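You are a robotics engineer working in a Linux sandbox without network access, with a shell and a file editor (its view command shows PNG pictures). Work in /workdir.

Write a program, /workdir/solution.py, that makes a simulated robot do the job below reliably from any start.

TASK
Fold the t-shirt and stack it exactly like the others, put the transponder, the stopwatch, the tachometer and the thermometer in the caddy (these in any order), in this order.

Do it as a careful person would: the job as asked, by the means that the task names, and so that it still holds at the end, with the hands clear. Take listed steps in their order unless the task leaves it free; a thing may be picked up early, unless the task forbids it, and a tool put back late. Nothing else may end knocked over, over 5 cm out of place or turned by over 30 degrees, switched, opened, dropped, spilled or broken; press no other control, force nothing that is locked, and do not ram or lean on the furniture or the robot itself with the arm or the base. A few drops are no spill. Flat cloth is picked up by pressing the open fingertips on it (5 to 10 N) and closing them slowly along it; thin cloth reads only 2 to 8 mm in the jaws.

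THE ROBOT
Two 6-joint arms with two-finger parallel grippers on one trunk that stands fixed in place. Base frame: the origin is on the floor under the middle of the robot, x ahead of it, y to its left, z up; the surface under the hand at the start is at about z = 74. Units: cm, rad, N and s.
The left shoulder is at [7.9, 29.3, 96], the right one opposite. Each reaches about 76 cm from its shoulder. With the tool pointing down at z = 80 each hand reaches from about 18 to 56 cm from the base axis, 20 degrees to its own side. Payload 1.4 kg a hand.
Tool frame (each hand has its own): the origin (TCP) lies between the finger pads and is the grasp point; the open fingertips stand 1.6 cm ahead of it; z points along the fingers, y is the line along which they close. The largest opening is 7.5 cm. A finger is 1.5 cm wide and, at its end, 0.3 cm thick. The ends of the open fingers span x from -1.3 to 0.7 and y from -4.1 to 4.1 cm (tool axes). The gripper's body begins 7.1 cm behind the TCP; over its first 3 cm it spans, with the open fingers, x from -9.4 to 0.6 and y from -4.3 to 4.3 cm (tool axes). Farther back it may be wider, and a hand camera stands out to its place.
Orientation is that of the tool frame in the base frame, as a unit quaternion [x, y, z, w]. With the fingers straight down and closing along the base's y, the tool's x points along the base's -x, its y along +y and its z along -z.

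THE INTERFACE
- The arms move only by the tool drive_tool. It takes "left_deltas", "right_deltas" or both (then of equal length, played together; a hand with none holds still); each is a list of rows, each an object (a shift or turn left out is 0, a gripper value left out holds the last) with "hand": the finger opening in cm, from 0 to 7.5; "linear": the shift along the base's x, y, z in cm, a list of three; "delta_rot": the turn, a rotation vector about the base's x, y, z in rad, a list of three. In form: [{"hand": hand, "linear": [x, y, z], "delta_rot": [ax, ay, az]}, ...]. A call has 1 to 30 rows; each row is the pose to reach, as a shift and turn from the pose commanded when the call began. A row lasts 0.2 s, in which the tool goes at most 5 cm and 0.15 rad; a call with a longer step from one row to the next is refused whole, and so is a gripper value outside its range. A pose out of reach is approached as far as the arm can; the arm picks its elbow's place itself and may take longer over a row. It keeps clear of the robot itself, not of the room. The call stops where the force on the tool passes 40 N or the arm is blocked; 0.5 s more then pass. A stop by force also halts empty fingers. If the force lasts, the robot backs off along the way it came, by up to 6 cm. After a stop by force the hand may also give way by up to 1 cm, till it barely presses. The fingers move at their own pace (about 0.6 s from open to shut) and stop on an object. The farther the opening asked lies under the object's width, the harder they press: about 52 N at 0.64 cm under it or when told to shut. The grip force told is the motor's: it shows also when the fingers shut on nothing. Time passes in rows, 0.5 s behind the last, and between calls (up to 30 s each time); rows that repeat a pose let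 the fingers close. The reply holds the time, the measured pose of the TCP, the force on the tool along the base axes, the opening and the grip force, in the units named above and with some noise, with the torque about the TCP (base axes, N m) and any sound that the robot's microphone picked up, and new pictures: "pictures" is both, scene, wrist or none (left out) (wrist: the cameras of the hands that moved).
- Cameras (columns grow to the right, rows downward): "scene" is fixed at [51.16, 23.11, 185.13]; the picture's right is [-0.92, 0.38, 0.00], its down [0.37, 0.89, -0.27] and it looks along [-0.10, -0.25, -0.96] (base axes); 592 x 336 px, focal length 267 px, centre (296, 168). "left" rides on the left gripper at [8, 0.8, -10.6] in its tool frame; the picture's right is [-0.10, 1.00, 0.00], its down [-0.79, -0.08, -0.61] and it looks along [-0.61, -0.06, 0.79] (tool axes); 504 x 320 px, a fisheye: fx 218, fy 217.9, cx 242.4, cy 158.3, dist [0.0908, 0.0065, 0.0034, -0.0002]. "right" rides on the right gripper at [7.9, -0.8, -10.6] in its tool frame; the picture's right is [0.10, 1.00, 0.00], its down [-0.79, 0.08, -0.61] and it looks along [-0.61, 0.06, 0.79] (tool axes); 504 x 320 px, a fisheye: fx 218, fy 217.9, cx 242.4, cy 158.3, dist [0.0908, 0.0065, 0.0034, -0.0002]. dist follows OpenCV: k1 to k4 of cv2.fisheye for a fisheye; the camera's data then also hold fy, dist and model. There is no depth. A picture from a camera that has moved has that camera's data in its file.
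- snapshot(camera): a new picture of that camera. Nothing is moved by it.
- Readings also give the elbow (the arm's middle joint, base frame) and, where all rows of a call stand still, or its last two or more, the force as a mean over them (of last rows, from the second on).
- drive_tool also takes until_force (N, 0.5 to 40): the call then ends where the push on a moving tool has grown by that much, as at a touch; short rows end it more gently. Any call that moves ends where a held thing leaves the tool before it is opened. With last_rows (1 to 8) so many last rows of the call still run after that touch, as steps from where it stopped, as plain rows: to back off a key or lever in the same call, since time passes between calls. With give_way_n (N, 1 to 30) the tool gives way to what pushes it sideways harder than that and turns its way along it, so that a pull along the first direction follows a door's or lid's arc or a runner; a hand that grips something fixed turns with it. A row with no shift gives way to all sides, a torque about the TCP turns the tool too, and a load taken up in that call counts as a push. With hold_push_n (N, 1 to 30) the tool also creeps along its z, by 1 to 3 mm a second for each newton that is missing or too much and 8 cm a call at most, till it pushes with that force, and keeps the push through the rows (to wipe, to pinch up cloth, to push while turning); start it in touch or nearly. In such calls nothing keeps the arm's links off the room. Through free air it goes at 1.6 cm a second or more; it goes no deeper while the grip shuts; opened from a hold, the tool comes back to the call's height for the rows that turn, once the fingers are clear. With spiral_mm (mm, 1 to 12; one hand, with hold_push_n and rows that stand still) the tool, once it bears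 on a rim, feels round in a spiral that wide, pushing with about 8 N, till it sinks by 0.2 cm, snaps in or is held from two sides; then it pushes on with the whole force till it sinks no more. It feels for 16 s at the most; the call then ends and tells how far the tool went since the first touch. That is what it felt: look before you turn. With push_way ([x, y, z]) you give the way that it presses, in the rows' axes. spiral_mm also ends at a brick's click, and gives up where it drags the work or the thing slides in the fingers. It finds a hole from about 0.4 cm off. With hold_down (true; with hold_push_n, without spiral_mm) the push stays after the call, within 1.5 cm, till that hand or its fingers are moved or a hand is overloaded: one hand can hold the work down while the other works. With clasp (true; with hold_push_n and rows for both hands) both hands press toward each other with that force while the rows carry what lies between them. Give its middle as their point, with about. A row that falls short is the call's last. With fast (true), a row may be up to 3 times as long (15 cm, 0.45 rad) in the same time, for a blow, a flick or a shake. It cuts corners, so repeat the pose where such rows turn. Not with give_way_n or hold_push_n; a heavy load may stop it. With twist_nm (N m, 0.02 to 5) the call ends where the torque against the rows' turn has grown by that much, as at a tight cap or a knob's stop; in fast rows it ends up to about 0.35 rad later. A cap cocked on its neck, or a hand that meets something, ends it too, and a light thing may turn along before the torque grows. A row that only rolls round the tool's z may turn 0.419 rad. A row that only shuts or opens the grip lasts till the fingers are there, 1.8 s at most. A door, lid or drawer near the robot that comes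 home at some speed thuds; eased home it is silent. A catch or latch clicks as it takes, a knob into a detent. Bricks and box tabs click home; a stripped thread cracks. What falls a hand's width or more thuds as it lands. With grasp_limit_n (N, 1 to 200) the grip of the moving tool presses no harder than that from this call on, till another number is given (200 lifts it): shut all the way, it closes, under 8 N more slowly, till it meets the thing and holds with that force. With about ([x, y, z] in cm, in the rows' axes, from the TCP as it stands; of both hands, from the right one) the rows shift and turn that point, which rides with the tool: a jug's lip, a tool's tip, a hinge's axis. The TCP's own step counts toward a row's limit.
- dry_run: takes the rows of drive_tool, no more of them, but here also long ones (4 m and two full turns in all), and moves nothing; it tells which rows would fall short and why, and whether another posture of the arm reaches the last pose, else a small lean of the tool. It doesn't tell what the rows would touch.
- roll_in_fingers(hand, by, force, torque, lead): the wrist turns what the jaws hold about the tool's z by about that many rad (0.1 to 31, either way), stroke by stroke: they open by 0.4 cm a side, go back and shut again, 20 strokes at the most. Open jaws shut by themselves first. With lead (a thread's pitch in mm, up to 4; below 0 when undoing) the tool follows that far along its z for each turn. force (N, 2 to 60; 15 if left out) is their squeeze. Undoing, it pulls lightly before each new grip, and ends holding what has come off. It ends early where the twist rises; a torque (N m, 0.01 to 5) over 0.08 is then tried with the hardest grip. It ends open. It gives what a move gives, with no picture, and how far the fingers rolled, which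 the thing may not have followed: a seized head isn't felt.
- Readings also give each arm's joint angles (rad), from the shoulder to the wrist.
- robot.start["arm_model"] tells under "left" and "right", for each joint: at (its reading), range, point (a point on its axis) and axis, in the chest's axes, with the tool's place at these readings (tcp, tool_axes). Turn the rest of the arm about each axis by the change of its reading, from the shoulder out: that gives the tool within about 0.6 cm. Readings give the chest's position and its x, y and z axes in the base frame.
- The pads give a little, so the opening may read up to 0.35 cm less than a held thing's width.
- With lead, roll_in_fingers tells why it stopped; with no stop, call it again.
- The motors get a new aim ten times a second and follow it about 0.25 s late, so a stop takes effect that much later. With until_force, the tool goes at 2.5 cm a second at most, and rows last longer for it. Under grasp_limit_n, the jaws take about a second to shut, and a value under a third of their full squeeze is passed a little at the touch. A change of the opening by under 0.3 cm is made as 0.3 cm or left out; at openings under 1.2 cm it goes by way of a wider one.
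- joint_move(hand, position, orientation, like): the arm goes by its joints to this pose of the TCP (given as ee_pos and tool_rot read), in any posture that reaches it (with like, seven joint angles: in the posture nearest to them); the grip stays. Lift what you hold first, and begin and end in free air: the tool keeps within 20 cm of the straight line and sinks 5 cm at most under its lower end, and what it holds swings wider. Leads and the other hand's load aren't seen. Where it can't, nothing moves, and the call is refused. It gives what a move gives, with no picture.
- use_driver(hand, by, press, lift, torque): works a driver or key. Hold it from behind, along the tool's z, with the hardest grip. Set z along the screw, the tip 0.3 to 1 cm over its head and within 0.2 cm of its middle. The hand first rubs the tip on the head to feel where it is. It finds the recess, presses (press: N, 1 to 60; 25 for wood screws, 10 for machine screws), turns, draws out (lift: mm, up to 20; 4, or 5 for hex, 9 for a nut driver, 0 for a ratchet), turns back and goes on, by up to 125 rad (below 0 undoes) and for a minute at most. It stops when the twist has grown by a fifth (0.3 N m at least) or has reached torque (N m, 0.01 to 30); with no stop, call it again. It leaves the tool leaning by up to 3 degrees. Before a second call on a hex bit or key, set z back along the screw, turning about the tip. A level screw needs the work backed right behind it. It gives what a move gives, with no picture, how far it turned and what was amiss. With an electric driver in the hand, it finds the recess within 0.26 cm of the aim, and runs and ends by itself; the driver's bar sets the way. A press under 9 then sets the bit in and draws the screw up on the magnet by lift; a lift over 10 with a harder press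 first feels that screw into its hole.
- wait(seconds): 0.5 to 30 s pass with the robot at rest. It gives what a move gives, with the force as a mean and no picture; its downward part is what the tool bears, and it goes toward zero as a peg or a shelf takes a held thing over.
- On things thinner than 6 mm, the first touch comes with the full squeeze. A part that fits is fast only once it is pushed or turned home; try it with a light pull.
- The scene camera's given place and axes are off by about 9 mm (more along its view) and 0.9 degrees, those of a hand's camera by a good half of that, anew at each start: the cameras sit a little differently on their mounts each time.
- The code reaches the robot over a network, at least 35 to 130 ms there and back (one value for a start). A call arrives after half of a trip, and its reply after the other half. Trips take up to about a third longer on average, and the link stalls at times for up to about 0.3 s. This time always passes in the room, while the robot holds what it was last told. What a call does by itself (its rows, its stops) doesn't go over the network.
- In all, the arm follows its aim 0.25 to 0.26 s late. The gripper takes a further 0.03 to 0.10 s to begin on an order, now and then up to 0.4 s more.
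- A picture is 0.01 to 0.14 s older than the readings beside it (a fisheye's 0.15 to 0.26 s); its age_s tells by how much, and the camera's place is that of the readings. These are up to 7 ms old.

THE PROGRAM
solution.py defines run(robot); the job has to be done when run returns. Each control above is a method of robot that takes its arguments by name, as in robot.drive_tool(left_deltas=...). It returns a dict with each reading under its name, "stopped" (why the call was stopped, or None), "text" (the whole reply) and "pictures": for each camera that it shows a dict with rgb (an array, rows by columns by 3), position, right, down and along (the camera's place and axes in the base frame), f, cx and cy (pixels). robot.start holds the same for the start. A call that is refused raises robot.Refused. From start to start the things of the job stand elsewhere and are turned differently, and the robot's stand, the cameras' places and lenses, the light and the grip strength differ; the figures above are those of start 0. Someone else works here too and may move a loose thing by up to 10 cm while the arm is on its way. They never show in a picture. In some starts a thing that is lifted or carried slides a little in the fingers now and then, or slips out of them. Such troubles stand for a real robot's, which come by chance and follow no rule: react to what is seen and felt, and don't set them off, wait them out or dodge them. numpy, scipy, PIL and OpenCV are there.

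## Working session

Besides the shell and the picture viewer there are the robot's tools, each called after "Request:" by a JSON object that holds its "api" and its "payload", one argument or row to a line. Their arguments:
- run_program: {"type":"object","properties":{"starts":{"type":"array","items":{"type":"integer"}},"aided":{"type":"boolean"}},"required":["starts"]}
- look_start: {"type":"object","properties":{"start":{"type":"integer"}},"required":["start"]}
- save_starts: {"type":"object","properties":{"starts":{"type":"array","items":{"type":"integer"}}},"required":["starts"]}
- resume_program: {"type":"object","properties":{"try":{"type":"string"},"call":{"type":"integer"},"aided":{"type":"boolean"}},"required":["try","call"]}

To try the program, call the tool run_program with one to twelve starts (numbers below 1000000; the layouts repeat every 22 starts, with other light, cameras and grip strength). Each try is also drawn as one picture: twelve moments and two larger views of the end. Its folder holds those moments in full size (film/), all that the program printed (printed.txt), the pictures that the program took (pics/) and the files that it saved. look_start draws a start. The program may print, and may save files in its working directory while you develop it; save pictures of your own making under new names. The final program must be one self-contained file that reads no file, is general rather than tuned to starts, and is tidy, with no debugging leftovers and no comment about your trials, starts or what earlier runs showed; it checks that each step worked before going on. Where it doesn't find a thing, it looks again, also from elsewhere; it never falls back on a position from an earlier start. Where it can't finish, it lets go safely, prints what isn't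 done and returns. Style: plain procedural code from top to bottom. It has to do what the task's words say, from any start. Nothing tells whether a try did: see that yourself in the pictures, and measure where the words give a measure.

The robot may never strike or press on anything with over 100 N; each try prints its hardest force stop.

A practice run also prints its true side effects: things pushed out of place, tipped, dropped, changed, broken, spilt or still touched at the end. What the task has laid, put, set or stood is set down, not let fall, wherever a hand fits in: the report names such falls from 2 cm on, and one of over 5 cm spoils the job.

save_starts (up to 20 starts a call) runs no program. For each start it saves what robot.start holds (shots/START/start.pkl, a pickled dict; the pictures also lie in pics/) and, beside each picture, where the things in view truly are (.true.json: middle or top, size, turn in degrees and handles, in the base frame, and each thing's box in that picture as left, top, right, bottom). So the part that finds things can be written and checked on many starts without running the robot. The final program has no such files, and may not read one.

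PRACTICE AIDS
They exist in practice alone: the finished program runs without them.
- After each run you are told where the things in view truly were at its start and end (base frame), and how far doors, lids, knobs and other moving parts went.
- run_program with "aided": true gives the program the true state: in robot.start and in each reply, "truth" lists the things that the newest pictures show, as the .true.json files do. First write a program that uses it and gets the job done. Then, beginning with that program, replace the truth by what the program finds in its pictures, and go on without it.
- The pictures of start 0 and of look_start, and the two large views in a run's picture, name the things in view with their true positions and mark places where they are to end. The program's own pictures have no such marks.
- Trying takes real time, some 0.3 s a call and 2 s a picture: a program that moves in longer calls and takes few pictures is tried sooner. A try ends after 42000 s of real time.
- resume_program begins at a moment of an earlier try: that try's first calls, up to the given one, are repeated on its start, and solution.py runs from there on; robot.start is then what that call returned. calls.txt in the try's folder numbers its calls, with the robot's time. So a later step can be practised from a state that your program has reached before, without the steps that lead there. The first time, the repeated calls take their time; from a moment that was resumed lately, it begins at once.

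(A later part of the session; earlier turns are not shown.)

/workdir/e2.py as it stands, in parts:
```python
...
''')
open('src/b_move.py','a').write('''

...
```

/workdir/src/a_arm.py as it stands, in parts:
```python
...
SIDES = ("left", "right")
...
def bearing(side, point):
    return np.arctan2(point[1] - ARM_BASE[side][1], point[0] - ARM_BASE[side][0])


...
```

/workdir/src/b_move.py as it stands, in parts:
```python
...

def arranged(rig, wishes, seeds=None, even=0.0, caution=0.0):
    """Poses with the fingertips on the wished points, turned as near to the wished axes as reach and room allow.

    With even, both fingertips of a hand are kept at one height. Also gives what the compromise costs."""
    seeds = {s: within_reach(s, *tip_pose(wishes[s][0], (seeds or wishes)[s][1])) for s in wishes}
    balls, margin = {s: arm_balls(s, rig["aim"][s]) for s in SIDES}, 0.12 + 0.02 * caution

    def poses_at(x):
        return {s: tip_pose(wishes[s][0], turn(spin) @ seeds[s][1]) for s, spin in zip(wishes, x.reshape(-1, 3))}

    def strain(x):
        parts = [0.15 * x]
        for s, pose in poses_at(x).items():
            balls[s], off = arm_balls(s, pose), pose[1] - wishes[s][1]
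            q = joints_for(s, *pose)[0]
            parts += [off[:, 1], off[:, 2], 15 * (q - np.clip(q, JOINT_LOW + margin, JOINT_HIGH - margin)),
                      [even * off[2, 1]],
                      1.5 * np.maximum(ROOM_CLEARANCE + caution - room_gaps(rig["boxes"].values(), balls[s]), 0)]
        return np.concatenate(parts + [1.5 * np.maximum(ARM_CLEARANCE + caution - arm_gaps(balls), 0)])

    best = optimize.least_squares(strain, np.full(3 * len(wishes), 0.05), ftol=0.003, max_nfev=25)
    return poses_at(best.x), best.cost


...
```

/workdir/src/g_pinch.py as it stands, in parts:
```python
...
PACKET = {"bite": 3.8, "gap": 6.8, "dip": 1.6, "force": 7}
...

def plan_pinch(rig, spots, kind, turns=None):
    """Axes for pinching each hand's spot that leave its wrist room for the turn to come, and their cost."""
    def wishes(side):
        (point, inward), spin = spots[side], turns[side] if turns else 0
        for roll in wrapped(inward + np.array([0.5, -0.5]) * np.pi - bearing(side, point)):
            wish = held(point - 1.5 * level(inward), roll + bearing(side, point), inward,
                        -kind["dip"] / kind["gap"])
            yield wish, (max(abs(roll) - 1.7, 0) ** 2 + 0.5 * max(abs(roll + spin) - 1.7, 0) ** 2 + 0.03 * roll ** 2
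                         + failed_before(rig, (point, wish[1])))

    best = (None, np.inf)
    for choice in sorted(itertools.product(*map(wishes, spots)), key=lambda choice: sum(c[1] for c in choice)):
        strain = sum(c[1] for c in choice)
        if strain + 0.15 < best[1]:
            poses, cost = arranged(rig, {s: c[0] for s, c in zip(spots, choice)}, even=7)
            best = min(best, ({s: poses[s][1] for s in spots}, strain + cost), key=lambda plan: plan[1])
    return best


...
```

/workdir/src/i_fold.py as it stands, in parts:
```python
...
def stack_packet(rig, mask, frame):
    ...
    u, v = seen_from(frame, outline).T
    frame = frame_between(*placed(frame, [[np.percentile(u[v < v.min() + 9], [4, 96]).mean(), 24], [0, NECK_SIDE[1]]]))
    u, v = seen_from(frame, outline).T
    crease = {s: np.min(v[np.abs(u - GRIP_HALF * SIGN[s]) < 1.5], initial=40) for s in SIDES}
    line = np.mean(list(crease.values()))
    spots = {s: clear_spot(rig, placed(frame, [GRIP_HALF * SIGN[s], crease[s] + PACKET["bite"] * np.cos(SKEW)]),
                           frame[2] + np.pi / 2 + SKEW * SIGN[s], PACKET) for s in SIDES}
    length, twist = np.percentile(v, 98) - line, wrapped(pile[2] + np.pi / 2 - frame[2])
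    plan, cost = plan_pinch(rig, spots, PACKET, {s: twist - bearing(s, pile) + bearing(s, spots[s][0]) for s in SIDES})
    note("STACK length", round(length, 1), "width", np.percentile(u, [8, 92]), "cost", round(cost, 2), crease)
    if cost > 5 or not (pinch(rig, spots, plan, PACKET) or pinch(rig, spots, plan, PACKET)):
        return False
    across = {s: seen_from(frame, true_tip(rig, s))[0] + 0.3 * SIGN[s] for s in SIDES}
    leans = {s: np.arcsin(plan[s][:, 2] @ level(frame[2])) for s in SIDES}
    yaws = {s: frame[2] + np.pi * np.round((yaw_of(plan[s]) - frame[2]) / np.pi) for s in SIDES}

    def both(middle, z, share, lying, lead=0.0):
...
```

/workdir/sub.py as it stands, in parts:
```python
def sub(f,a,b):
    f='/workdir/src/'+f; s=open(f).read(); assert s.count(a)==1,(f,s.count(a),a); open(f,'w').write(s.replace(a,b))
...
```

```bash
cd /workdir && cat src/dbg.py src/var.py src/z_run.py fake.py t6.py t9.py t8.py sub.py
```

```text
import builtins, pickle, time, types, traceback, zlib
np.set_printoptions(precision=1, suppress=True, linewidth=170, legacy='1.25')
DBG = dict(t0=time.time(), n=0, truth=None)
def note(*a):
    with open('log.txt', 'a') as f: builtins.print(*a, file=f)
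def spy(robot):
    DBG['start'] = robot.start; variant(layout_id(robot) if robot.start.get('truth') else 0)
    def wrap(name):
        def call(**k):
            r = getattr(robot, name)(**k); DBG['calls'] = DBG.get('calls', 0) + 1
            if name == 'dry_run':
                if 'every row' not in r['text']: note('DRY', r['text'][:150])
                return r
            DBG['n'] += 1
            who = '/'.join(f.name for f in traceback.extract_stack()[:-1] if f.filename == spy.__code__.co_filename and f.name not in ('run', 'drive', 'main', 'fold_shirt', 'raw_picture', 'take_picture', '<dictcomp>', '<listcomp>'))
            extra = [l[:170] for l in r['text'].split('\n') if not l.startswith(('left_', 'right_', 'chest', 't:', 'stops so')) and 'joints allow' not in l]
            line = f"#{DBG['n']} t={r.get('t')} real={time.time()-DBG['t0']:.0f} {who}"
            for s in SIDES:
                if s + '_deltas' in k:
                    line += f" {s[0].upper()}{np.array(r[s+'_ee_pos'])} F{np.array(r[s+'_ft_force']).round().astype(int)} g{r[s+'_finger_gap']}/{r[s+'_finger_force']:.0f}"
            note(line, ' !! ' + str(extra) if extra and name != 'snapshot' else '')
            for x in r.get('truth') or []:
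                if 'own_corners' in x and x['name'].startswith('orange') and r['pictures']: DBG['truth'] = x
            save(dict(r, who=who, n=DBG['n'], args=k, call=DBG['calls'], **({'rig': {a: b for a, b in DBG['rig'].items() if a not in ('robot', 'reply')}} if name == 'snapshot' and 'middle' in DBG['rig'] else {}))); DBG['last'] = r
            if r.get('t'): DBG['t'] = r['t']
            if name == 'snapshot' and k['camera'] == 'scene' and time.time() - DBG['t0'] > REAL_LIMIT - 2000 * ('spread' in who or 'open_up' in who) and 'stack' not in who and 'neatly' not in who: raise GivenUp('time')
            return r
        return call
    def save(r):
        r = dict(r, pictures={c: dict(p, rgb=cv2.imencode('.png', p['rgb'], [cv2.IMWRITE_PNG_COMPRESSION, 1])[1]) for c, p in r['pictures'].items()})
        with open('log.pkl', 'ab') as f: pickle.dump(r, f)
    save(dict(robot.start, who='start', n=0, args={}))
    return types.SimpleNamespace(start=robot.start, Refused=robot.Refused, **{n: wrap(n) for n in ('drive_tool', 'snapshot', 'wait', 'dry_run', 'joint_move')})

LAYOUTS={0: {'transponder': [40.1, 29.0], 'stopwatch': [51.9, 40.1], 'tachometer': [40.3, 39.9], 'thermometer': [63.9, 26.0]}, 1: {'transponder': [51.3, 25.2], 'stopwatch': [44.9, 30.3], 'tachometer': [53.6, 36.7], 'thermometer': [60.6, 24.1]}, 2: {'transponder': [43.2, 30.4], 'stopwatch': [44.0, 40.7], 'tachometer': [52.8, 39.0], 'thermometer': [61.3, 30.1]}, 3: {'transponder': [44.0, 33.5], 'stopwatch': [55.4, 50.1], 'tachometer': [51.2, 43.2], 'thermometer': [59.4, 32.2]}, 4: {'transponder': [64.3, 21.9], 'stopwatch': [55.1, 39.6], 'tachometer': [42.2, 31.2], 'thermometer': [48.8, 25.7]}, 5: {'transponder': [46.2, 33.2], 'stopwatch': [59.9, 41.8], 'tachometer': [47.4, 55.3], 'thermometer': [57.7, 32.3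]}, 6: {'transponder': [43.4, 28.9], 'stopwatch': [53.9, 34.3], 'tachometer': [62.2, 32.8], 'thermometer': [51.7, 26.2]}, 7: {'transponder': [41.6, 33.4], 'stopwatch': [50.6, 48.0], 'tachometer': [49.7, 37.9], 'thermometer': [53.9, 29.7]}, 8: {'transponder': [53.3, 21.9], 'stopwatch': [47.3, 41.0], 'tachometer': [47.1, 32.0], 'thermometer': [62.6, 22.6]}, 9: {'transponder': [47.8, 36.0], 'stopwatch': [43.4, 45.5], 'tachometer': [43.8, 53.5], 'thermometer': [61.8, 34.0]}, 10: {'transponder': [43.1, 40.7], 'stopwatch': [44.0, 50.7], 'tachometer': [66.4, 47.5], 'thermometer': [52.1, 35.9]}, 11: {'transponder': [51.3, 21.9], 'stopwatch': [69.4, 28.3], 'tachometer': [43.7, 43.1], 'thermometer': [59.5, 22.5]}, 12: {'transponder': [45.9, 30.0], 'stopwatch': [44.7, 37.9], 'tachometer': [66.9, 32.7], 'thermometer': [53.4, 23.9]}, 13: {'transponder': [41.9, 23.9], 'stopwatch': [52.1, 37.2], 'tachometer': [65.7, 27.5], 'thermometer': [48.0, 23.3]}, 14: {'transponder': [56.2, 19.4], 'stopwatch': [47.8, 42.8], 'tachometer': [51.5, 33.6], 'thermometer': [61.8, 23.6]}, 15: {'transponder': [42.2, 29.0], 'stopwatch': [47.4, 44.8], 'tachometer': [57.9, 39.3], 'thermometer': [49.7, 28.8]}, 16: {'transponder': [44.6, 36.3], 'stopwatch': [62.5, 38.0], 'tachometer': [42.8, 50.6], 'thermometer': [52.1, 33.4]}, 17: {'transponder': [47.2, 23.6], 'stopwatch': [52.3, 41.1], 'tachometer': [55.1, 31.9], 'thermometer': [56.5, 19.5]}, 18: {'transponder': [45.7, 36.2], 'stopwatch': [46.4, 50.7], 'tachometer': [63.7, 41.1], 'thermometer': [62.3, 32.1]}, 19: {'transponder': [47.6, 34.7], 'stopwatch': [43.3, 43.0], 'tachometer': [55.9, 48.2], 'thermometer': [58.5, 35.2]}, 20: {'transponder': [44.9, 24.9], 'stopwatch': [68.3, 37.4], 'tachometer': [44.5, 34.4], 'thermometer': [53.0, 24.9]}, 21: {'transponder':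 [48.0, 25.8], 'stopwatch': [56.1, 42.5], 'tachometer': [50.1, 33.9], 'thermometer': [68.3, 23.1]}}
def layout_id(robot):
    T={x['name']:x for x in robot.start['truth']}
    return min(LAYOUTS,key=lambda i:np.mean([np.linalg.norm(np.subtract(T[n]['centre'][:2],p)) for n,p in LAYOUTS[i].items() if n in T]))
def brief():
    t=DBG['truth']
    return t and ' '.join(f"{n}{np.array(p)}" for n,p in zip('ABCDN',t['own_corners']+[t['neck']]))+f" top {t['top_z']} open {t['lies_open']}"

def note_survey(rig):
    T={x['name']:x for x in (DBG['start'].get('truth') or [])[::-1]}
    for n,b in rig['boxes'].items():
        t=T.get({'pile':'folded club t-shirt'}.get(n,n))
        if n!='plate': note('BOX',n,np.array(b),t and ('err',np.array(b[:2])-t['centre'][:2],round((np.degrees(b[2])-t['yaw']+45)%90-45,1)))
def note_match(frame,agreement,mask,white,face_up):
    note('MATCH',frame.round(2).tolist(),'agree',round(agreement.mean(),2),'area',area_of(mask),'white',area_of(white),face_up)
def peek(rig):
    for c in ('scene','left','right'): rig['robot'].snapshot(camera=c)
    note('PEEK',brief()); return True
def final_look(rig,neat):
    note('END',neat,brief(),DBG['truth'] and DBG['truth']['corners'],[(x['centre'],x['yaw']) for x in DBG['last'].get('truth') or [] if x['name'].startswith('folded')])
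def note_rig(rig): DBG['rig']=rig
def note_items(rig,names,*a):
    T={x['name']:x for x in DBG['last'].get('truth') or []}
    note('ITEMS',*a,*[f"{n[:3]}{np.array(rig['boxes'][n][:2])}"+(f"e{np.array(rig['boxes'][n][:2])-T[n]['centre'][:2]}a{(np.degrees(rig['boxes'][n][2])-T[n]['yaw']+90*(n=='transponder'))%180-90:.0f}t{T[n]['tilt']}" if n in T else '') for n in sorted(names)+['caddy']*(not a)])
MODE='full'; REAL_LIMIT=8200
def variant(i):
    global GRIP_HALF,SKEW
    GRIP_HALF,SKEW=((6.3,0.0),(7.5,0.0))[i%2]
    note('VARIANT',i,GRIP_HALF,SKEW)

def run(robot):
    robot = spy(robot)
    rig = {"robot": robot, "reply": robot.start, "boxes": {"plate": ROBOT_PLATE, "bound": (0, 300, 0, 1, 1, 0)},
           "shut on cloth": set(), "failed grips": [],
           "fixes": {"scene": np.zeros(6), "left": np.zeros(12), "right": np.zeros(12)}}
    rig["aim"] = {s: measured(rig, s) for s in SIDES}
    note_rig(rig)
    try:
        survey(rig)
        make_room(rig)
        if MODE != "items":
            fold_shirt(rig)
        fill_caddy(rig)
    except GivenUp as reason:
        print("Not done:", reason)
# kinematic stand-in for the robot: checks step limits, reach and clearances of a program's rows
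import pickle,json,numpy as np,traceback
from scipy.spatial.transform import Rotation
class Refused(Exception): pass
class Fake:
    Refused=Refused
    def __init__(s,ns,start=0):
        s.ns=ns; s.start=pickle.load(open(f'/workdir/shots/{start}/start.pkl','rb'))
        s.start['truth']=json.load(open(f'/workdir/shots/{start}/pics/000_scene.true.json'))['things']; s.r=dict(s.start); s.rig=None; s.rows=[]
    def drive_tool(s,**k):
        ns=s.ns; r=dict(s.r,text='',pictures={},stopped=None); tr={}
        who='/'.join(f.name for f in traceback.extract_stack()[:-1] if f.filename=='sol' and f.name not in('drive','fold_shirt','spread_shirt'))
        worst=(0,)
        for side in ('left','right'):
            p=np.array(r[side+'_ee_pos']); R=Rotation.from_quat(r[side+'_tool_rot']); a=(p,R); tr[side]=[(p,R.as_matrix())]
            for row in k.get(side+'_deltas',[]):
                b=(p+row['linear'],Rotation.from_rotvec(row['delta_rot'])*R); f=3 if k.get('fast') else 1
                assert np.linalg.norm(b[0]-a[0])<=5*f and (b[1]*a[1].inv()).magnitude()<=.15*f,'step '+who
                m=ns['joints_for'](side,b[0],b[1].as_matrix())
                if m[1]<worst[0]: worst=(round(m[1],2),side,b[0],m[0].round(2).tolist())
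                a=b; tr[side].append((b[0],b[1].as_matrix()))
                if 'hand' in row: r[side+'_finger_gap']=max(row['hand'],0.3)
            r[side+'_ee_pos']=a[0].tolist(); r[side+'_tool_rot']=a[1].as_quat().tolist()
        if worst[0]<0: print('   REACH',*worst,who)
        n=max(len(v) for v in tr.values()); r['t']=round(r['t']+0.2*n+0.4,1)
        B=[{x:ns['arm_balls'](x,v[min(i,len(v)-1)]) for x,v in tr.items()} for i in range(n)]
        g=min(ns['arm_gaps'](b).min() for b in B)
        if g<2.3: print('   GAP',round(g,1),who,[round(ns['arm_gaps'](b).min()) for b in B])
        if s.rig:
            g=min((ns['room_gaps']([bx],b[x]).min(),nm,x) for b in B for x in b if x+'_deltas' in k for nm,bx in s.rig['boxes'].items())
            if g[0]<-1: print('   ROOM',round(g[0],1),*g[1:],who)
        s.rows.append((who,tr)); s.r=r; return r
    def snapshot(s,camera): return dict(s.r,pictures={camera:s.start['pictures'][camera]})
    def dry_run(s,**k): return dict(text='every row is in reach')
    def wait(s,seconds): return s.r
def true_rig(ns,st):
    from replay import new_rig
    f=Fake(ns,st); rig=new_rig(ns,f); f.rig=rig; T={}
    for k in (st,st+22,st-22):
        try:
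            for c in ('scene','left','right'):
                for x in json.load(open(f'/workdir/shots/{k}/pics/000_{c}.true.json'))['things']: T.setdefault(x['name'],x)
        except FileNotFoundError: pass
    for n,x in T.items():
        if 'foot_top_z' in x:
            n={'folded club t-shirt':'pile'}.get(n,'basket' if 'basket' in n else n)
            rig['boxes'][n]=(*x['centre'][:2],np.radians(x['yaw']+90),x['size'][1]/2,x['size'][0]/2,x['foot_top_z'][1])
    B=rig['boxes']; outermost=max(b[1]+max(b[3:5]) for n,b in B.items() if n not in('plate','bound'))
    B['bound']=(50,max(outermost+2,B['caddy'][1]+17)+20,0,60,20,200)
    rig['middle']=(B['pile'][1]+10.3+B['caddy'][1]-8)/2
    return f,rig
import sys,time; sys.path.insert(0,'/workdir')
import numpy as np,pickle
from fake import *
from replay import program
ns=program(); globals().update({k:v for k,v in ns.items() if not k.startswith('__')})
ns['JOINT_STIFFNESS']*=1e3
V='-v' in sys.argv
if V: ns['note']=print
ns['peek']=ns['final_look']=lambda *r:True
ns['hanging_length']=lambda p,t:48; ns['find_pile']=lambda *a:None
ns['take_picture']=lambda r,c:r['robot'].start['pictures']['scene']
def poly(fr,P): return covered(placed(fr,np.array(P,float)))
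for st in map(int,[a for a in sys.argv[1:] if a!='-v']):
    f,rig=true_rig(ns,st); rng=np.random.default_rng(st); y=rig['middle']; [rig['boxes'].pop(n) for n in SLOTS if rig['boxes'][n][1]<y+29]; ns['variant'](st)
    P=rig['boxes']['pile']; rig['boxes']['basket']=(P[0]+31.5,P[1]+3,0,15.5,12,84.5)
    S=dict(mask=np.linalg.norm(PLAN-[44,y],axis=2)<11,white=np.zeros(PLAN.shape[:2],bool),n=0,k=0,seq=[])
    print('--',st,'middle',round(y,1))
    def sm(rig,p,h=0):
        if rig['shut on cloth']:
            h=list(rig['shut on cloth'])[0]; return poly(np.array([47,y,0]),[[-6,-14*SIGN[h]],[6,-14*SIGN[h]],[6,20*SIGN[h]],[-6,20*SIGN[h]]]),None
        return S['mask'],S['white']
    def put(fr,up): S.update(fr=fr,up=up,mask=poly(fr,SHIRT),white=poly(fr,CORNERS*4+[0,29])&bool(up),n=0); S['seq'].append(f"{fr[2]:.1f}{'U' if up else ''}")
    def ou(rig,h):
        open_up(rig,h); a=rng.uniform(-.5,.5)+np.pi*rng.integers(2); put(np.r_[[44,y]-placed([0,0,a],[0,24]),a],rng.integers(2))
    def rl(rig,options):
        got=[]; ns['note']=lambda *a:(got.append(a),V and print(*a)); ok=relay(rig,options); ns['note']=print if V else lambda *a:0
        if not ok: print('   NO RELAY',S['fr']); return False
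        _,ends,drops,over=[a for a in got if a[0]=='RELAY'][0]
        k=min(range(len(options)),key=lambda i:np.linalg.norm(options[i][2]['left']-ends['left'])+np.linalg.norm(options[i][2]['right']-ends['right']))%4
        put([rig['places'][1],rig['places'][0],np.array([22.5,y,-np.pi/2]),np.array([64,y,np.pi/2])][k],bool(S['up'])!=over); return True
    def fs(rig,m,fr,side):
        fold_side(rig,m,fr,side) or print('   NO SIDE'); S['n']+=1
        S['mask']=poly(S['fr'],STRIP if S['n']>1 else np.vstack([STRIP_HALF*[side,1],HALF_SHIRT[::-1]*[-side,1]]))
    def fh(rig,m,fr):
        fold_hem(rig,m,fr) or print('   NO HEM'); P=STRIP.copy(); P[:,1]=np.maximum(P[:,1],23.5); S['mask']=poly(S['fr'],P)
    def ln(rig):
        lies_neatly(rig); S['k']+=1; return S['k']>1-st%2
    ns.update(shirt_mask=sm,open_up=ou,relay=rl,fold_side=fs,fold_hem=fh,lies_neatly=ln)
    t=time.time(); ns['fold_shirt'](rig); print('   sim',f.r['t'],'cpu',round(time.time()-t,1),*S['seq'])
exec(open('/workdir/t6.py').read())
for who,tr in f.rows:
    if 'stack_packet/glide' in who or 'stack_packet/let_go' in who:
        print(who)
        for a,b in list(zip(tr['left'],tr['right']))[::3]: print('  ',fingertip(a),a[1][:,2].round(2).tolist(),round(wrapped(yaw_of(a[1])),2),fingertip(b),b[1][:,2].round(2).tolist(),round(wrapped(yaw_of(b[1])),2),round(arm_gaps(dict(left=arm_balls('left',a),right=arm_balls('right',b))).min(),1))
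import sys,time; sys.path.insert(0,'/workdir')
from fake import *
from replay import program
ns=program(); globals().update({k:v for k,v in ns.items() if not k.startswith('__')})
ns['take_picture']=lambda r,c:None; ns['find_caddy']=lambda p:None; ns['locate_instruments']=lambda r,p:set(SLOTS)
def ni(rig,n,*a):
    if a: S['n']=n[0]; print(' ',n[0][:3],f"l{np.degrees(np.arccos(-a[2][2])):.0f}s{(np.degrees(a[3])+90)%180-90:.0f}t{a[4]}",end='')
ns['note_items']=ni; ns['opening']=lambda r,s:2.7; S={}
def sd(rig,ax,p,yaw):
    set_down(rig,ax,p,yaw); rig['boxes'][S['n']]=(*p[:2],yaw,*rig['boxes'][S['n']][3:])
    if p[2]<74.5: print('->',p[:2].round(),end='')
    return True
ns['set_down']=sd
for st in range(22):
    f,rig=true_rig(ns,st); f.rig=dict(boxes={k:rig['boxes'][k] for k in('plate','bound')})
    for n in SLOTS: b=rig['boxes'][n]; rig['boxes'][n]=(*b[:2],b[2]+np.pi/2*(n=='transponder'),*HALF_SIZE[n],76)
    print(st,end=''); t=time.time(); make_room(rig); print(' |',end=''); fill_caddy(rig); print(' sim',f.r['t'],round(time.time()-t))
def sub(f,a,b):
    f='/workdir/src/'+f; s=open(f).read(); assert s.count(a)==1,(f,s.count(a),a); open(f,'w').write(s.replace(a,b))
def fn(f,name,new):
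    import re
    f='/workdir/src/'+f; s=open(f).read(); m=re.search(r'^def '+name+r'\(.*?(?=^\S|\Z)',s,re.S|re.M); assert m,name
    open(f,'w').write(s[:m.start()]+(new.strip('\n')+'\n\n\n' if new else '')+s[m.end():])
```

```bash
cd /workdir && cat replay.py && python - <<'E'
from sub import *
sub('b_move.py','def arranged(rig, wishes, seeds=None, even=0.0, caution=0.0):','def arranged(rig, wishes, seeds=None, even=0.0, caution=0.0, square=1.0):')
sub('b_move.py','    With even, both fingertips of a hand are kept at one height. Also gives what the compromise costs."""',
 '    even keeps both fingertips at one height, square the way they close. Also gives what the compromise costs."""')
sub('b_move.py','parts += [off[:, 1], off[:, 2], 15','parts += [square * off[:, 1], off[:, 2], 15')
sub('g_pinch.py','def plan_pinch(rig, spots, kind, turns=None):','def plan_pinch(rig, spots, kind, turns=None, square=1.0):')
sub('g_pinch.py','zip(spots, choice)}, even=7)','zip(spots, choice)}, even=7, square=square)')
sub('i_fold.py','''    plan, cost = plan_pinch(rig, spots, PACKET, {s: twist - bearing(s, pile) + bearing(s, spots[s][0]) for s in SIDES})''',
'''    turns = {s: twist - bearing(s, pile) + bearing(s, spots[s][0]) for s in SIDES}
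    plan, cost = plan_pinch(rig, spots, PACKET, turns, 3)''')
E
sh build.sh; python t9.py -v 1 | tail -42; python t9.py -v 3 | tail -42
```

```text
# replays a log's replies to the program (pictures and readings), for checking perception offline
import sys; sys.path.insert(0,'/workdir')
from rd import *
class End(Exception): pass
class Replay:
    Refused=End
    def __init__(s,L): s.L=L; s.i=0; s.start=L[0]
    def nxt(s,**k):
        s.i+=1
        if s.i>=len(s.L): raise End
        return s.L[s.i]
    drive_tool=snapshot=wait=nxt
    def dry_run(s,**k): return dict(text='every row')
def program():
    ns={}; exec(compile(open('/workdir/solution.py').read(),'sol','exec'),ns); ns['note']=lambda *a:None; ns['note_survey']=lambda r:None; ns['variant'](0); return ns
def new_rig(ns,robot):
    rig={"robot": robot, "reply": robot.start, "boxes": {"plate": ns['ROBOT_PLATE'],"bound":(0,300,0,1,1,0)}, "shut on cloth": set(),"failed grips":[],"fixes": {"scene": np.zeros(6), "left": np.zeros(12), "right": np.zeros(12)}}
    rig['aim']={s:ns['measured'](rig,s) for s in ns['SIDES']}; return rig
def surveyed(ns,L):
    rig=new_rig(ns,Replay(L)); pics=[]; rp=ns['raw_picture']
    ns['raw_picture']=lambda r,c:(pics.append(rp(r,c)),pics[-1])[1]
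    try: ns['survey'](rig)
    except (End,ns['GivenUp']) as e: print('ended',e)
    ns['raw_picture']=rp; return rig,pics
LANDED {'left': array([-0.,  0.,  0.]), 'right': array([ 0., -0.,  0.])}
LOOK None
HALF 1 [ 9.6  9.9 10.3 10.8 10.9 11.1 11.2]
FOLD {'right': array([  4.4, -39.4]), 'left': array([  5.1, -39.1])} cost 0.15
PINCH {'right': (array([34.2, 19.2]), -0.26, [0.2, 0.23, -0.95], 1.3), 'left': (array([46.7, 20.6]), -2.24, [0.06, -0.22, -0.97], -0.66)}
LANDED {'right': array([ 0., -0., -0.]), 'left': array([ 0., -0.,  0.])}
LOOK None
PACKET 22.0 23.1
STACK length 23.3 width [-10.9  10.9] cost 1.75 {'left': 23.486984814008515, 'right': 23.410052283580775}
PINCH {'left': (array([36. , -5.3]), -1.45, [0.69, -0.16, -0.7], 0.06), 'right': (array([50.8, -3.4]), -1.45, [0.51, 0.17, -0.85], 0.64)}
LANDED {'left': array([-0., -0.,  0.]), 'right': array([ 0.,  0., -0.])} {'left': 7.802141073976973, 'right': -7.796759821205501}
JUTS [ 1.4 -2.4 -3.2]
PRINT [32.8 41.2] 143.4
   sim 130.4 cpu 7.9 3.2U 3.3
stack_packet/glide
   [36.  -5.3 74.3] [0.69, -0.16, -0.7] 0.06 [50.8 -3.4 74.3] [0.51, 0.17, -0.85] 0.64 3.5
   [35.7 -5.5 82. ] [0.69, -0.15, -0.71] 0.16 [51.2 -3.6 82. ] [0.47, 0.16, -0.87] 0.57 3.6
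   [36.1 -8.7 90.7] [0.74, -0.16, -0.65] 0.11 [51.6 -6.8 90.7] [0.46, 0.21, -0.86] 0.47 3.6
   [ 36.5 -11.9  99.4] [0.79, -0.18, -0.59] 0.06 [ 52.  -10.   99.4] [0.47, 0.26, -0.84] 0.38 3.6
   [ 34.9 -10.1 101.7] [0.71, -0.36, -0.6] -0.29 [ 49.1 -14.2 101.8] [0.45, 0.07, -0.89] -0.0 3.1
   [ 34.   -8.7 103.3] [0.57, -0.55, -0.61] -0.66 [ 45.7 -18.1 103.4] [0.39, -0.1, -0.91] -0.39 2.9
   [ 34.1  -8.  103.3] [0.36, -0.72, -0.6] -1.0 [ 41.9 -20.7 103.4] [0.32, -0.2, -0.92] -0.71 3.2
   [ 34.5 -10.3 103.4] [0.2, -0.8, -0.56] -1.24 [ 39.3 -25.1 103.4] [0.26, -0.31, -0.91] -0.99 3.4
   [ 35.4 -18.3 103.4] [0.17, -0.85, -0.49] -1.33 [ 38.5 -33.4 103.4] [0.19, -0.36, -0.91] -1.17 3.1
   [ 36.2 -26.3 103.4] [0.12, -0.9, -0.43] -1.43 [ 37.6 -41.7 103.4] [0.1, -0.39, -0.92] -1.35 3.2
   [ 38.2 -31.5 103. ] [0.1, -0.93, -0.36] -1.48 [ 38.5 -47.1 103.1] [0.04, -0.42, -0.91] -1.48 3.6
stack_packet/glide
   [ 38.2 -31.5 103. ] [0.1, -0.93, -0.36] -1.48 [ 38.5 -47.1 103.1] [0.04, -0.42, -0.91] -1.48 3.6
   [ 42.7 -31.5 101.9] [0.14, -0.95, -0.29] -1.45 [ 42.9 -47.1 101.9] [0.04, -0.47, -0.88] -1.54 3.6
stack_packet/glide
   [ 42.7 -31.5 101.9] [0.14, -0.95, -0.29] -1.45 [ 42.9 -47.1 101.9] [0.04, -0.47, -0.88] -1.54 3.6
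   [ 42.7 -31.5  98.4] [0.16, -0.92, -0.35] -1.42 [ 42.9 -47.1  98.4] [0.01, -0.42, -0.91] -1.49 3.6
   [ 37.4 -31.6  95.7] [0.1, -0.86, -0.49] -1.5 [ 37.7 -47.1  95.8] [0.09, -0.29, -0.95] -1.51 3.6
   [ 32.4 -31.6  91.9] [0.13, -0.83, -0.54] -1.53 [ 32.6 -47.2  92. ] [0.21, -0.22, -0.95] -1.53 3.8
   [ 27.5 -31.7  87.5] [0.21, -0.82, -0.52] -1.52 [ 27.7 -47.3  87.6] [0.34, -0.22, -0.91] -1.52 3.7
   [ 23.8 -31.8  84.6] [0.02, -0.83, -0.55] -1.67 [ 24.  -47.4  84.7] [0.44, -0.19, -0.88] -1.53 4.9
   [ 20.8 -31.8  82.6] [-0.3, -0.8, -0.53] -1.87 [ 21.  -47.4  82.6] [0.56, -0.17, -0.81] -1.55 7.5
   [ 19.4 -31.9  80.3] [-0.47, -0.78, -0.41] -1.98 [ 19.6 -47.5  80.3] [0.44, -0.1, -0.89] -1.79 8.6
stack_packet/let_go
   [ 19.4 -31.9  80.3] [-0.47, -0.78, -0.41] -1.98 [ 19.6 -47.5  80.3] [0.44, -0.1, -0.89] -1.79 8.6
   [ 19.4 -30.5  83.4] [-0.53, -0.76, -0.37] -2.02 [ 19.6 -48.9  82.3] [0.44, -0.1, -0.89] -1.79 10.2
   [ 21.5 -29.8  92.9] [-0.47, -0.78, -0.41] -1.98 [ 21.5 -49.6  91.3] [0.44, -0.1, -0.89] -1.79 9.1
PINCH {'left': (array([30.9, 28.8]), 0.0, [0.06, 0.0, -1.0], -1.57), 'right': (array([22.4, -4.4]), 0.6, [-0.53, 0.52, -0.67], -3.88)}
LANDED {'left': array([0., 0., 0.]), 'right': array([-0.,  0.,  0.])}
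LOOK None
HALF 1 [ 9.5  9.8 10.3 10.5 10.8 10.8 11. ]
FOLD {'right': array([ -0.4, -39.5]), 'left': array([  0.4, -39.5])} cost 0.42
PINCH {'right': (array([38.2, 28.3]), -0.39, [0.33, 0.57, -0.75], 1.2), 'left': (array([50.8, 28.3]), -2.36, [-0.0, -0.17, -0.98], -0.73)}
LANDED {'right': array([0., 0., 0.]), 'left': array([-0.,  0., -0.])}
LOOK None
PACKET 22.0 23.1
STACK length 23.3 width [-10.8  10.8] cost 4.18 {'left': 23.516808158345412, 'right': 23.521394541695457}
PINCH {'left': (array([37.,  4.]), -1.57, [0.78, 0.04, -0.62], 0.3), 'right': (array([52.,  4.]), -1.57, [0.27, -0.11, -0.96], -3.51)}
LANDED {'left': array([-0.,  0.,  0.]), 'right': array([-0.,  0.,  0.])} {'left': 7.802567526648064, 'right': -7.7947031119993175}
JUTS [-1.   0.7 -1.2]
PRINT [35.3 58.1] 108.2
   sim 164.2 cpu 12.5 -0.4 -1.6 3.1
stack_packet/glide
   [37.   4.  74.3] [0.78, 0.04, -0.62] 0.3 [52.   3.9 74.3] [0.27, -0.11, -0.96] 2.74 3.5
   [36.7  3.7 82. ] [0.84, -0.1, -0.53] 0.06 [52.3  3.8 82. ] [0.31, -0.15, -0.94] 2.73 3.6
   [36.7  0.5 90.7] [0.88, -0.12, -0.46] -0.03 [52.3  0.5 90.7] [0.31, -0.07, -0.95] 2.67 4.3
   [36.7 -2.7 99.4] [0.91, -0.13, -0.39] -0.09 [52.3 -2.7 99.4] [0.32, 0.02, -0.95] 2.62 3.6
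   [ 35.7  -1.2 101.8] [0.78, -0.34, -0.52] -0.39 [ 49.5  -6.7 101.8] [0.33, -0.05, -0.94] 2.59 3.4
   [ 35.1  -0.  103.4] [0.59, -0.53, -0.6] -0.74 [ 46.2 -10.2 103.4] [0.32, -0.1, -0.94] 2.46 2.9
   [ 35.3   0.3 103.4] [0.43, -0.64, -0.64] -0.99 [ 43.4 -12.2 103.4] [0.3, -0.11, -0.95] 2.23 2.7
   [ 35.9  -2.2 103.4] [0.24, -0.76, -0.61] -1.27 [ 40.4 -17.1 103.4] [0.27, -0.15, -0.95] 1.95 4.0
   [ 36.7 -10.7 103.4] [0.17, -0.8, -0.58] -1.36 [ 39.6 -25.9 103.4] [0.21, -0.22, -0.95] 1.83 3.8
   [ 37.4 -19.2 103.4] [0.1, -0.83, -0.55] -1.46 [ 38.8 -34.6 103.4] [0.14, -0.27, -0.95] 1.7 3.9
   [ 39.4 -24.8 103. ] [0.06, -0.86, -0.51] -1.52 [ 39.7 -40.4 103. ] [0.08, -0.3, -0.95] 1.62 4.3
stack_packet/glide
   [ 39.4 -24.8 103. ] [0.06, -0.86, -0.51] -1.52 [ 39.7 -40.4 103. ] [0.08, -0.3, -0.95] 1.62 4.3
   [ 43.9 -24.8 101.9] [0.08, -0.89, -0.44] -1.51 [ 44.1 -40.4 101.9] [0.08, -0.3, -0.95] 1.62 4.7
stack_packet/glide
   [ 43.9 -24.8 101.9] [0.08, -0.89, -0.44] -1.51 [ 44.1 -40.4 101.9] [0.08, -0.3, -0.95] 1.62 4.7
   [ 43.9 -24.8  98.4] [0.09, -0.86, -0.5] -1.47 [ 44.1 -40.4  98.4] [0.04, -0.25, -0.97] 1.66 4.7
   [ 38.6 -24.8  95.8] [0.09, -0.81, -0.58] -1.53 [ 38.9 -40.4  95.8] [0.1, -0.25, -0.96] 1.61 3.9
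   [ 33.6 -24.9  92. ] [0.14, -0.79, -0.6] -1.56 [ 33.9 -40.5  92. ] [0.21, -0.24, -0.95] 1.59 3.6
   [ 28.7 -25.   87.6] [0.23, -0.79, -0.57] -1.55 [ 28.9 -40.6  87.6] [0.35, -0.24, -0.9] 1.59 3.6
   [ 24.5 -25.1  84.3] [0.05, -0.84, -0.54] -1.66 [ 24.8 -40.7  84.3] [0.22, -0.31, -0.93] 1.37 4.0
   [ 21.3 -25.2  81.8] [-0.24, -0.84, -0.48] -1.83 [ 21.6 -40.7  81.8] [-0.02, -0.4, -0.91] 1.09 3.6
stack_packet/let_go
   [ 20.  -25.2  80.3] [-0.4, -0.81, -0.43] -1.95 [ 20.3 -40.8  80.3] [-0.17, -0.42, -0.89] 0.91 3.6
   [ 20.  -23.8  83. ] [-0.41, -0.8, -0.43] -1.95 [ 20.3 -42.2  82.8] [-0.18, -0.42, -0.89] 0.91 5.9
   [ 21.5 -23.1  92.3] [-0.4, -0.81, -0.43] -1.95 [ 21.5 -42.9  92. ] [-0.17, -0.42, -0.89] 0.91 7.1
```

```bash
cd /workdir && cat view7.py view8.py view6.py summ.py; grep -H -E "VARIANT|^END|^STACK" runs/017_start*/log.txt | cut -c1-220
```

```text
# view7.py run starts: peeks and final views of the stacking
from view6 import *
run=sys.argv[1]; rows=[]
for st in sys.argv[2:]:
    rig,S=states(run,int(st)); L=load(f'runs/{run}_start{st}'); ims=[]
    for r in L:
        if ('peek' in r['who'] or 'final' in r['who']) and r['pictures']:
            c,p=list(r['pictures'].items())[0]
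            if c=='scene':
                if 'peek' in r['who']: continue
                P=np.array(rig['boxes']['pile']); im,to=canvas(rig,S[r['n']]['pic'],5.5,80.5,P[1],P[0]-20,P[0]+20,20)
                cv2.polylines(im,[np.array([to(q) for q in placed(P,CORNERS*[12.2,10.75])])],True,(0,255,0))
                t=S[r['n']]['truth']
                if t:
                    for c,q in zip('ABCDN',t['own_corners']+[t['neck']]): cv2.putText(im,c,to(q),0,0.45,(255,255,0))
                im=cv2.resize(im,(220,220))
            else: im=cv2.resize(p['rgb'][:,:,::-1],(346,220))
            cv2.putText(im,f"{st}#{r['n']}{c[0]}",(3,15),0,0.5,(0,255,255)); ims.append(im)
    rows.append(np.hstack(ims))
W=max(r.shape[1] for r in rows); cv2.imwrite('v/s.png',np.vstack([np.pad(r,((0,0),(0,W-r.shape[1]),(0,0))) for r in rows]))
# view8.py run cols scale start:n,n  close plan views (x 28..60)
from view6 import *
run=sys.argv[1]; ims=[]
for a in sys.argv[4:]:
    st,b=a.split(':'); rig,S=states(run,int(st))
    for n in map(int,b.split(',')):
        t=S[n]['truth']; im,to=canvas(rig,S[n]['pic'],float(sys.argv[3]),75.5,None,27,61,29)
        if t:
            for c,p in zip('ABCDN',t['own_corners']+[t['neck']]): cv2.circle(im,to(p),2,(255,255,0),-1); cv2.putText(im,f'{c}{p[2]-74:.1f}',to(p),0,0.45,(255,255,0))
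        cv2.putText(im,f"{st}#{n} top {t and t['top_z']}",(3,15),0,0.5,(0,0,0)); ims.append(im)
sheet(ims,int(sys.argv[2]))
# view6.py run cols scale start:n,n ... calibrated plan views with the pinches that followed
from replay import *
import re,os
ns=program(); globals().update({k:v for k,v in ns.items() if not k.startswith('__')})
def states(run,st):
    f=f'v/st_{run}_{st}.pkl'
    if not os.path.exists(f):
        L=load(f'runs/{run}_start{st}'); last=[r for r in L if 'rig' in r]
        rig=dict(last[-1]['rig']) if last else surveyed(ns,L)[0]; rig.pop('robot',0); rig.pop('reply',0)
        pickle.dump((rig,{r['n']:dict(pic=corrected(r['pictures']['scene'],rig['fixes']['scene']),truth=shirt(r),who=r['who']) for r in L if 'scene' in r['pictures']}),open(f,'wb'))
    return pickle.load(open(f,'rb'))
def canvas(rig,pic,k,z=74.5,mid=None,x0=14,x1=76,w=31):
    mid=rig['middle'] if mid is None else mid
    X,Y=np.meshgrid(np.arange(x1,x0,-1/k),mid+np.arange(w,-w,-1/k),indexing='ij')
    im=np.clip(sample(balanced(pic),project(pic,np.dstack([X,Y,X*0+z])))[...,::-1]*1.3,0,255).astype(np.uint8).copy()
    return im,lambda p:(int((mid+w-p[1])*k),int((x1-p[0])*k))
def sheet(ims,c):
    ims=ims+[0*ims[0]]*(-len(ims)%c); cv2.imwrite('v/s.png',np.vstack([np.hstack(ims[i:i+c]) for i in range(0,len(ims),c)]))
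if __name__=='__main__':
  run=sys.argv[1]; ims=[]
  for a in sys.argv[4:]:
    st,b=a.split(':'); rig,S=states(run,int(st)); txt=open(f'runs/{run}_start{st}/log.txt').read()
    for n in (map(int,b.split(',')) if b else [n for n in S if 'look_at' in S[n]['who']][1:]):
        im,to=canvas(rig,S[n]['pic'],float(sys.argv[3])); t=S[n]['truth']
        if t:
            for c,p in zip('ABCDN',t['own_corners']+[t['neck']]): cv2.circle(im,to(p),2,(255,255,0),-1); cv2.putText(im,c,to(p),0,0.45,(255,255,0))
        m=re.search(r'^PINCH.*',txt[txt.index(f'#{n} '):],re.M)
        for p in re.findall(r'array\(\[ *([-\d.]+) *, *([-\d.]+) *\]\), ([-\d.]+)',m.group(0)) if m else []:
            p=np.array(p,float); cv2.circle(im,to(p),3,(0,255,0),-1); cv2.line(im,to(p),to(p-4.8*level(p[2])),(0,255,0))
        cv2.putText(im,f"{st}#{n}",(3,15),0,0.5,(0,0,0)); ims.append(im)
  sheet(ims,int(sys.argv[2]))
import sys,re
# compact flow of a run's log
run=sys.argv[1]
for s in sys.argv[2:]:
    out=[]
    for l in open(f'runs/{run}_start{s}/log.txt'):
        l=l.strip()
        if l.startswith('#'):
            n=l.split()[0]; who=l.split()[3]
            if '!!' in l: out.append(f"{n}!{who.split('/')[-2:]}:"+re.sub(r"; the commanded.*|\(the readings.*|out of reach, approached as far as the arm can|\(1 is at the shoulder\)|[\[\]']","",l.split('!!')[1]))
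            last=n; t=l.split()[1:3]
        elif l.startswith('LOOK'): out.append(f"| {last} o{l.split()[-1]}")
        elif l.startswith('MATCH'): w=l.split(); out.append(f"ag{w[5]} A{float(w[7]):.0f}{'U' if w[-1]=='True' else ''}")
        elif l.startswith('LENGTH'): out.append('L'+l.split()[1])
        elif l.startswith('SIDE') and out[-1]!='S': out.append('S')
        elif l.startswith('CLEAN') and out[-1]!='m': out.append('m')
        elif l.startswith('FLAT'): w=re.findall(r'[\d.]+',l); float(w[0])<100 and out.append('flat'+','.join(f'{float(x):.0f}' for x in w))
        elif l.startswith(('FOLD','STACK')): out.append(l.split()[0])
    print(s,':',' '.join(out),t)
runs/017_start0/log.txt:VARIANT 0 end -1 slack 2.5
runs/017_start1/log.txt:VARIANT 1 end -1 slack 0.5
runs/017_start1/log.txt:STACK length 24.0 width [-10.6  10.9] cost 1.11
runs/017_start1/log.txt:END {'name': 'orange club t-shirt', 'centre': [30.5, -41.2, 79.5], 'corners': [[39.3, -27.9, 78.2], [21.2, -30.7, 80.7], [19.5, -49.7, 79.3], [38.2, -53.4, 77.0]], 'top_z': 82.5, 'own_corners': [[
runs/017_start10/log.txt:VARIANT 10 end -1 slack 2.5
runs/017_start10/log.txt:STACK length 21.5 width [-11.6   9.6] cost 0.69
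runs/017_start10/log.txt:END {'name': 'orange club t-shirt', 'centre': [30.9, -19.3, 79.4], 'corners': [[39.3, -30.4, 80.0], [40.6, -4.7, 74.8], [21.5, -11.6, 80.3], [22.2, -30.0, 79.7]], 'top_z': 83.0, 'own_corners': [[
runs/017_start11/log.txt:VARIANT 11 end 1 slack 0.5
runs/017_start11/log.txt:STACK length 23.6 width [-10.7  10.5] cost 0.44
runs/017_start11/log.txt:END {'name': 'orange club t-shirt', 'centre': [28.3, -38.0, 80.4], 'corners': [[41.5, -35.6, 78.6], [26.4, -27.3, 79.3], [16.3, -40.0, 78.8], [31.1, -52.9, 80.4]], 'top_z': 85.6, 'own_corners': [
runs/017_start2/log.txt:VARIANT 2 end 1 slack 2.5
runs/017_start3/log.txt:VARIANT 3 end -1 slack 0.5
runs/017_start4/log.txt:VARIANT 4 end -1 slack 2.5
runs/017_start5/log.txt:VARIANT 5 end 1 slack 0.5
runs/017_start5/log.txt:STACK length 24.9 width [-10.8  11.5] cost 4.61
runs/017_start5/log.txt:END {'name': 'orange club t-shirt', 'centre': [43.9, -33.5, 80.7], 'corners': [[50.3, -41.8, 81.6], [49.2, -23.5, 81.8], [39.1, -23.8, 81.0], [37.1, -43.8, 79.6]], 'top_z': 85.5, 'own_corners': [[
runs/017_start6/log.txt:VARIANT 6 end -1 slack 2.5
runs/017_start7/log.txt:VARIANT 7 end -1 slack 0.5
runs/017_start7/log.txt:STACK length 20.0 width [-11.9   7.3] cost 0.3
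runs/017_start7/log.txt:END {'name': 'orange club t-shirt', 'centre': [29.3, -30.1, 79.7], 'corners': [[35.0, -41.4, 79.7], [43.2, -16.4, 75.5], [20.7, -22.9, 81.0], [22.9, -41.2, 79.7]], 'top_z': 82.8, 'own_corners': [[
runs/017_start8/log.txt:VARIANT 8 end 1 slack 2.5
runs/017_start8/log.txt:STACK length 22.7 width [-12.1  11.7] cost 0.55
runs/017_start8/log.txt:END {'name': 'orange club t-shirt', 'centre': [26.8, -37.7, 81.4], 'corners': [[39.8, -36.1, 79.9], [22.8, -28.7, 81.3], [22.7, -50.0, 78.8], [37.5, -53.6, 78.4]], 'top_z': 86.9, 'own_corners': [[
runs/017_start9/log.txt:VARIANT 9 end -1 slack 0.5
runs/017_start9/log.txt:STACK length 23.5 width [-11.1  12.2] cost 1.18
runs/017_start9/log.txt:END {'name': 'orange club t-shirt', 'centre': [29.6, -33.9, 79.5], 'corners': [[42.3, -41.6, 77.8], [42.5, -23.1, 79.6], [19.1, -23.2, 80.4], [20.9, -45.1, 79.9]], 'top_z': 83.6, 'own_corners': [[
```

```bash
cd /workdir && python view7.py 017 1 7 9 10; grep -h "^END" runs/017_start{1,9}/log.txt
```

```text
END {'name': 'orange club t-shirt', 'centre': [30.5, -41.2, 79.5], 'corners': [[39.3, -27.9, 78.2], [21.2, -30.7, 80.7], [19.5, -49.7, 79.3], [38.2, -53.4, 77.0]], 'top_z': 82.5, 'own_corners': [[40.3, -31.9, 78.5], [38.0, -50.9, 77.1], [33.0, -50.9, 79.4], [36.5, -31.5, 79.4]], 'lies_open': 0.3, 'neck': [42.0, -43.7, 75.3]} [{'name': 'folded club t-shirt', 'centre': [28.9, -39.5, 77.1], 'size': [21.5, 24.4, 2.1], 'yaw': -89.0, 'tilt': 0, 'foot_top_z': [76.1, 78.1]}, {'name': 'folded club t-shirt', 'centre': [28.7, -40.3, 75.0], 'size': [21.5, 24.4, 2.1], 'yaw': -92.0, 'tilt': 0, 'foot_top_z': [73.8, 76.2]}]
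END {'name': 'orange club t-shirt', 'centre': [29.6, -33.9, 79.5], 'corners': [[42.3, -41.6, 77.8], [42.5, -23.1, 79.6], [19.1, -23.2, 80.4], [20.9, -45.1, 79.9]], 'top_z': 83.6, 'own_corners': [[34.8, -26.8, 78.4], [34.7, -48.5, 74.4], [33.3, -43.1, 78.4], [34.5, -31.5, 79.4]], 'lies_open': 0.31, 'neck': [43.1, -34.5, 77.8]} [{'name': 'folded club t-shirt', 'centre': [30.2, -32.6, 77.1], 'size': [21.5, 24.4, 2.1], 'yaw': -90.0, 'tilt': 0, 'foot_top_z': [76.1, 78.1]}, {'name': 'folded club t-shirt', 'centre': [30.7, -33.9, 75.0], 'size': [21.5, 24.4, 2.1], 'yaw': -93.0, 'tilt': 0, 'foot_top_z': [73.8, 76.2]}]
```

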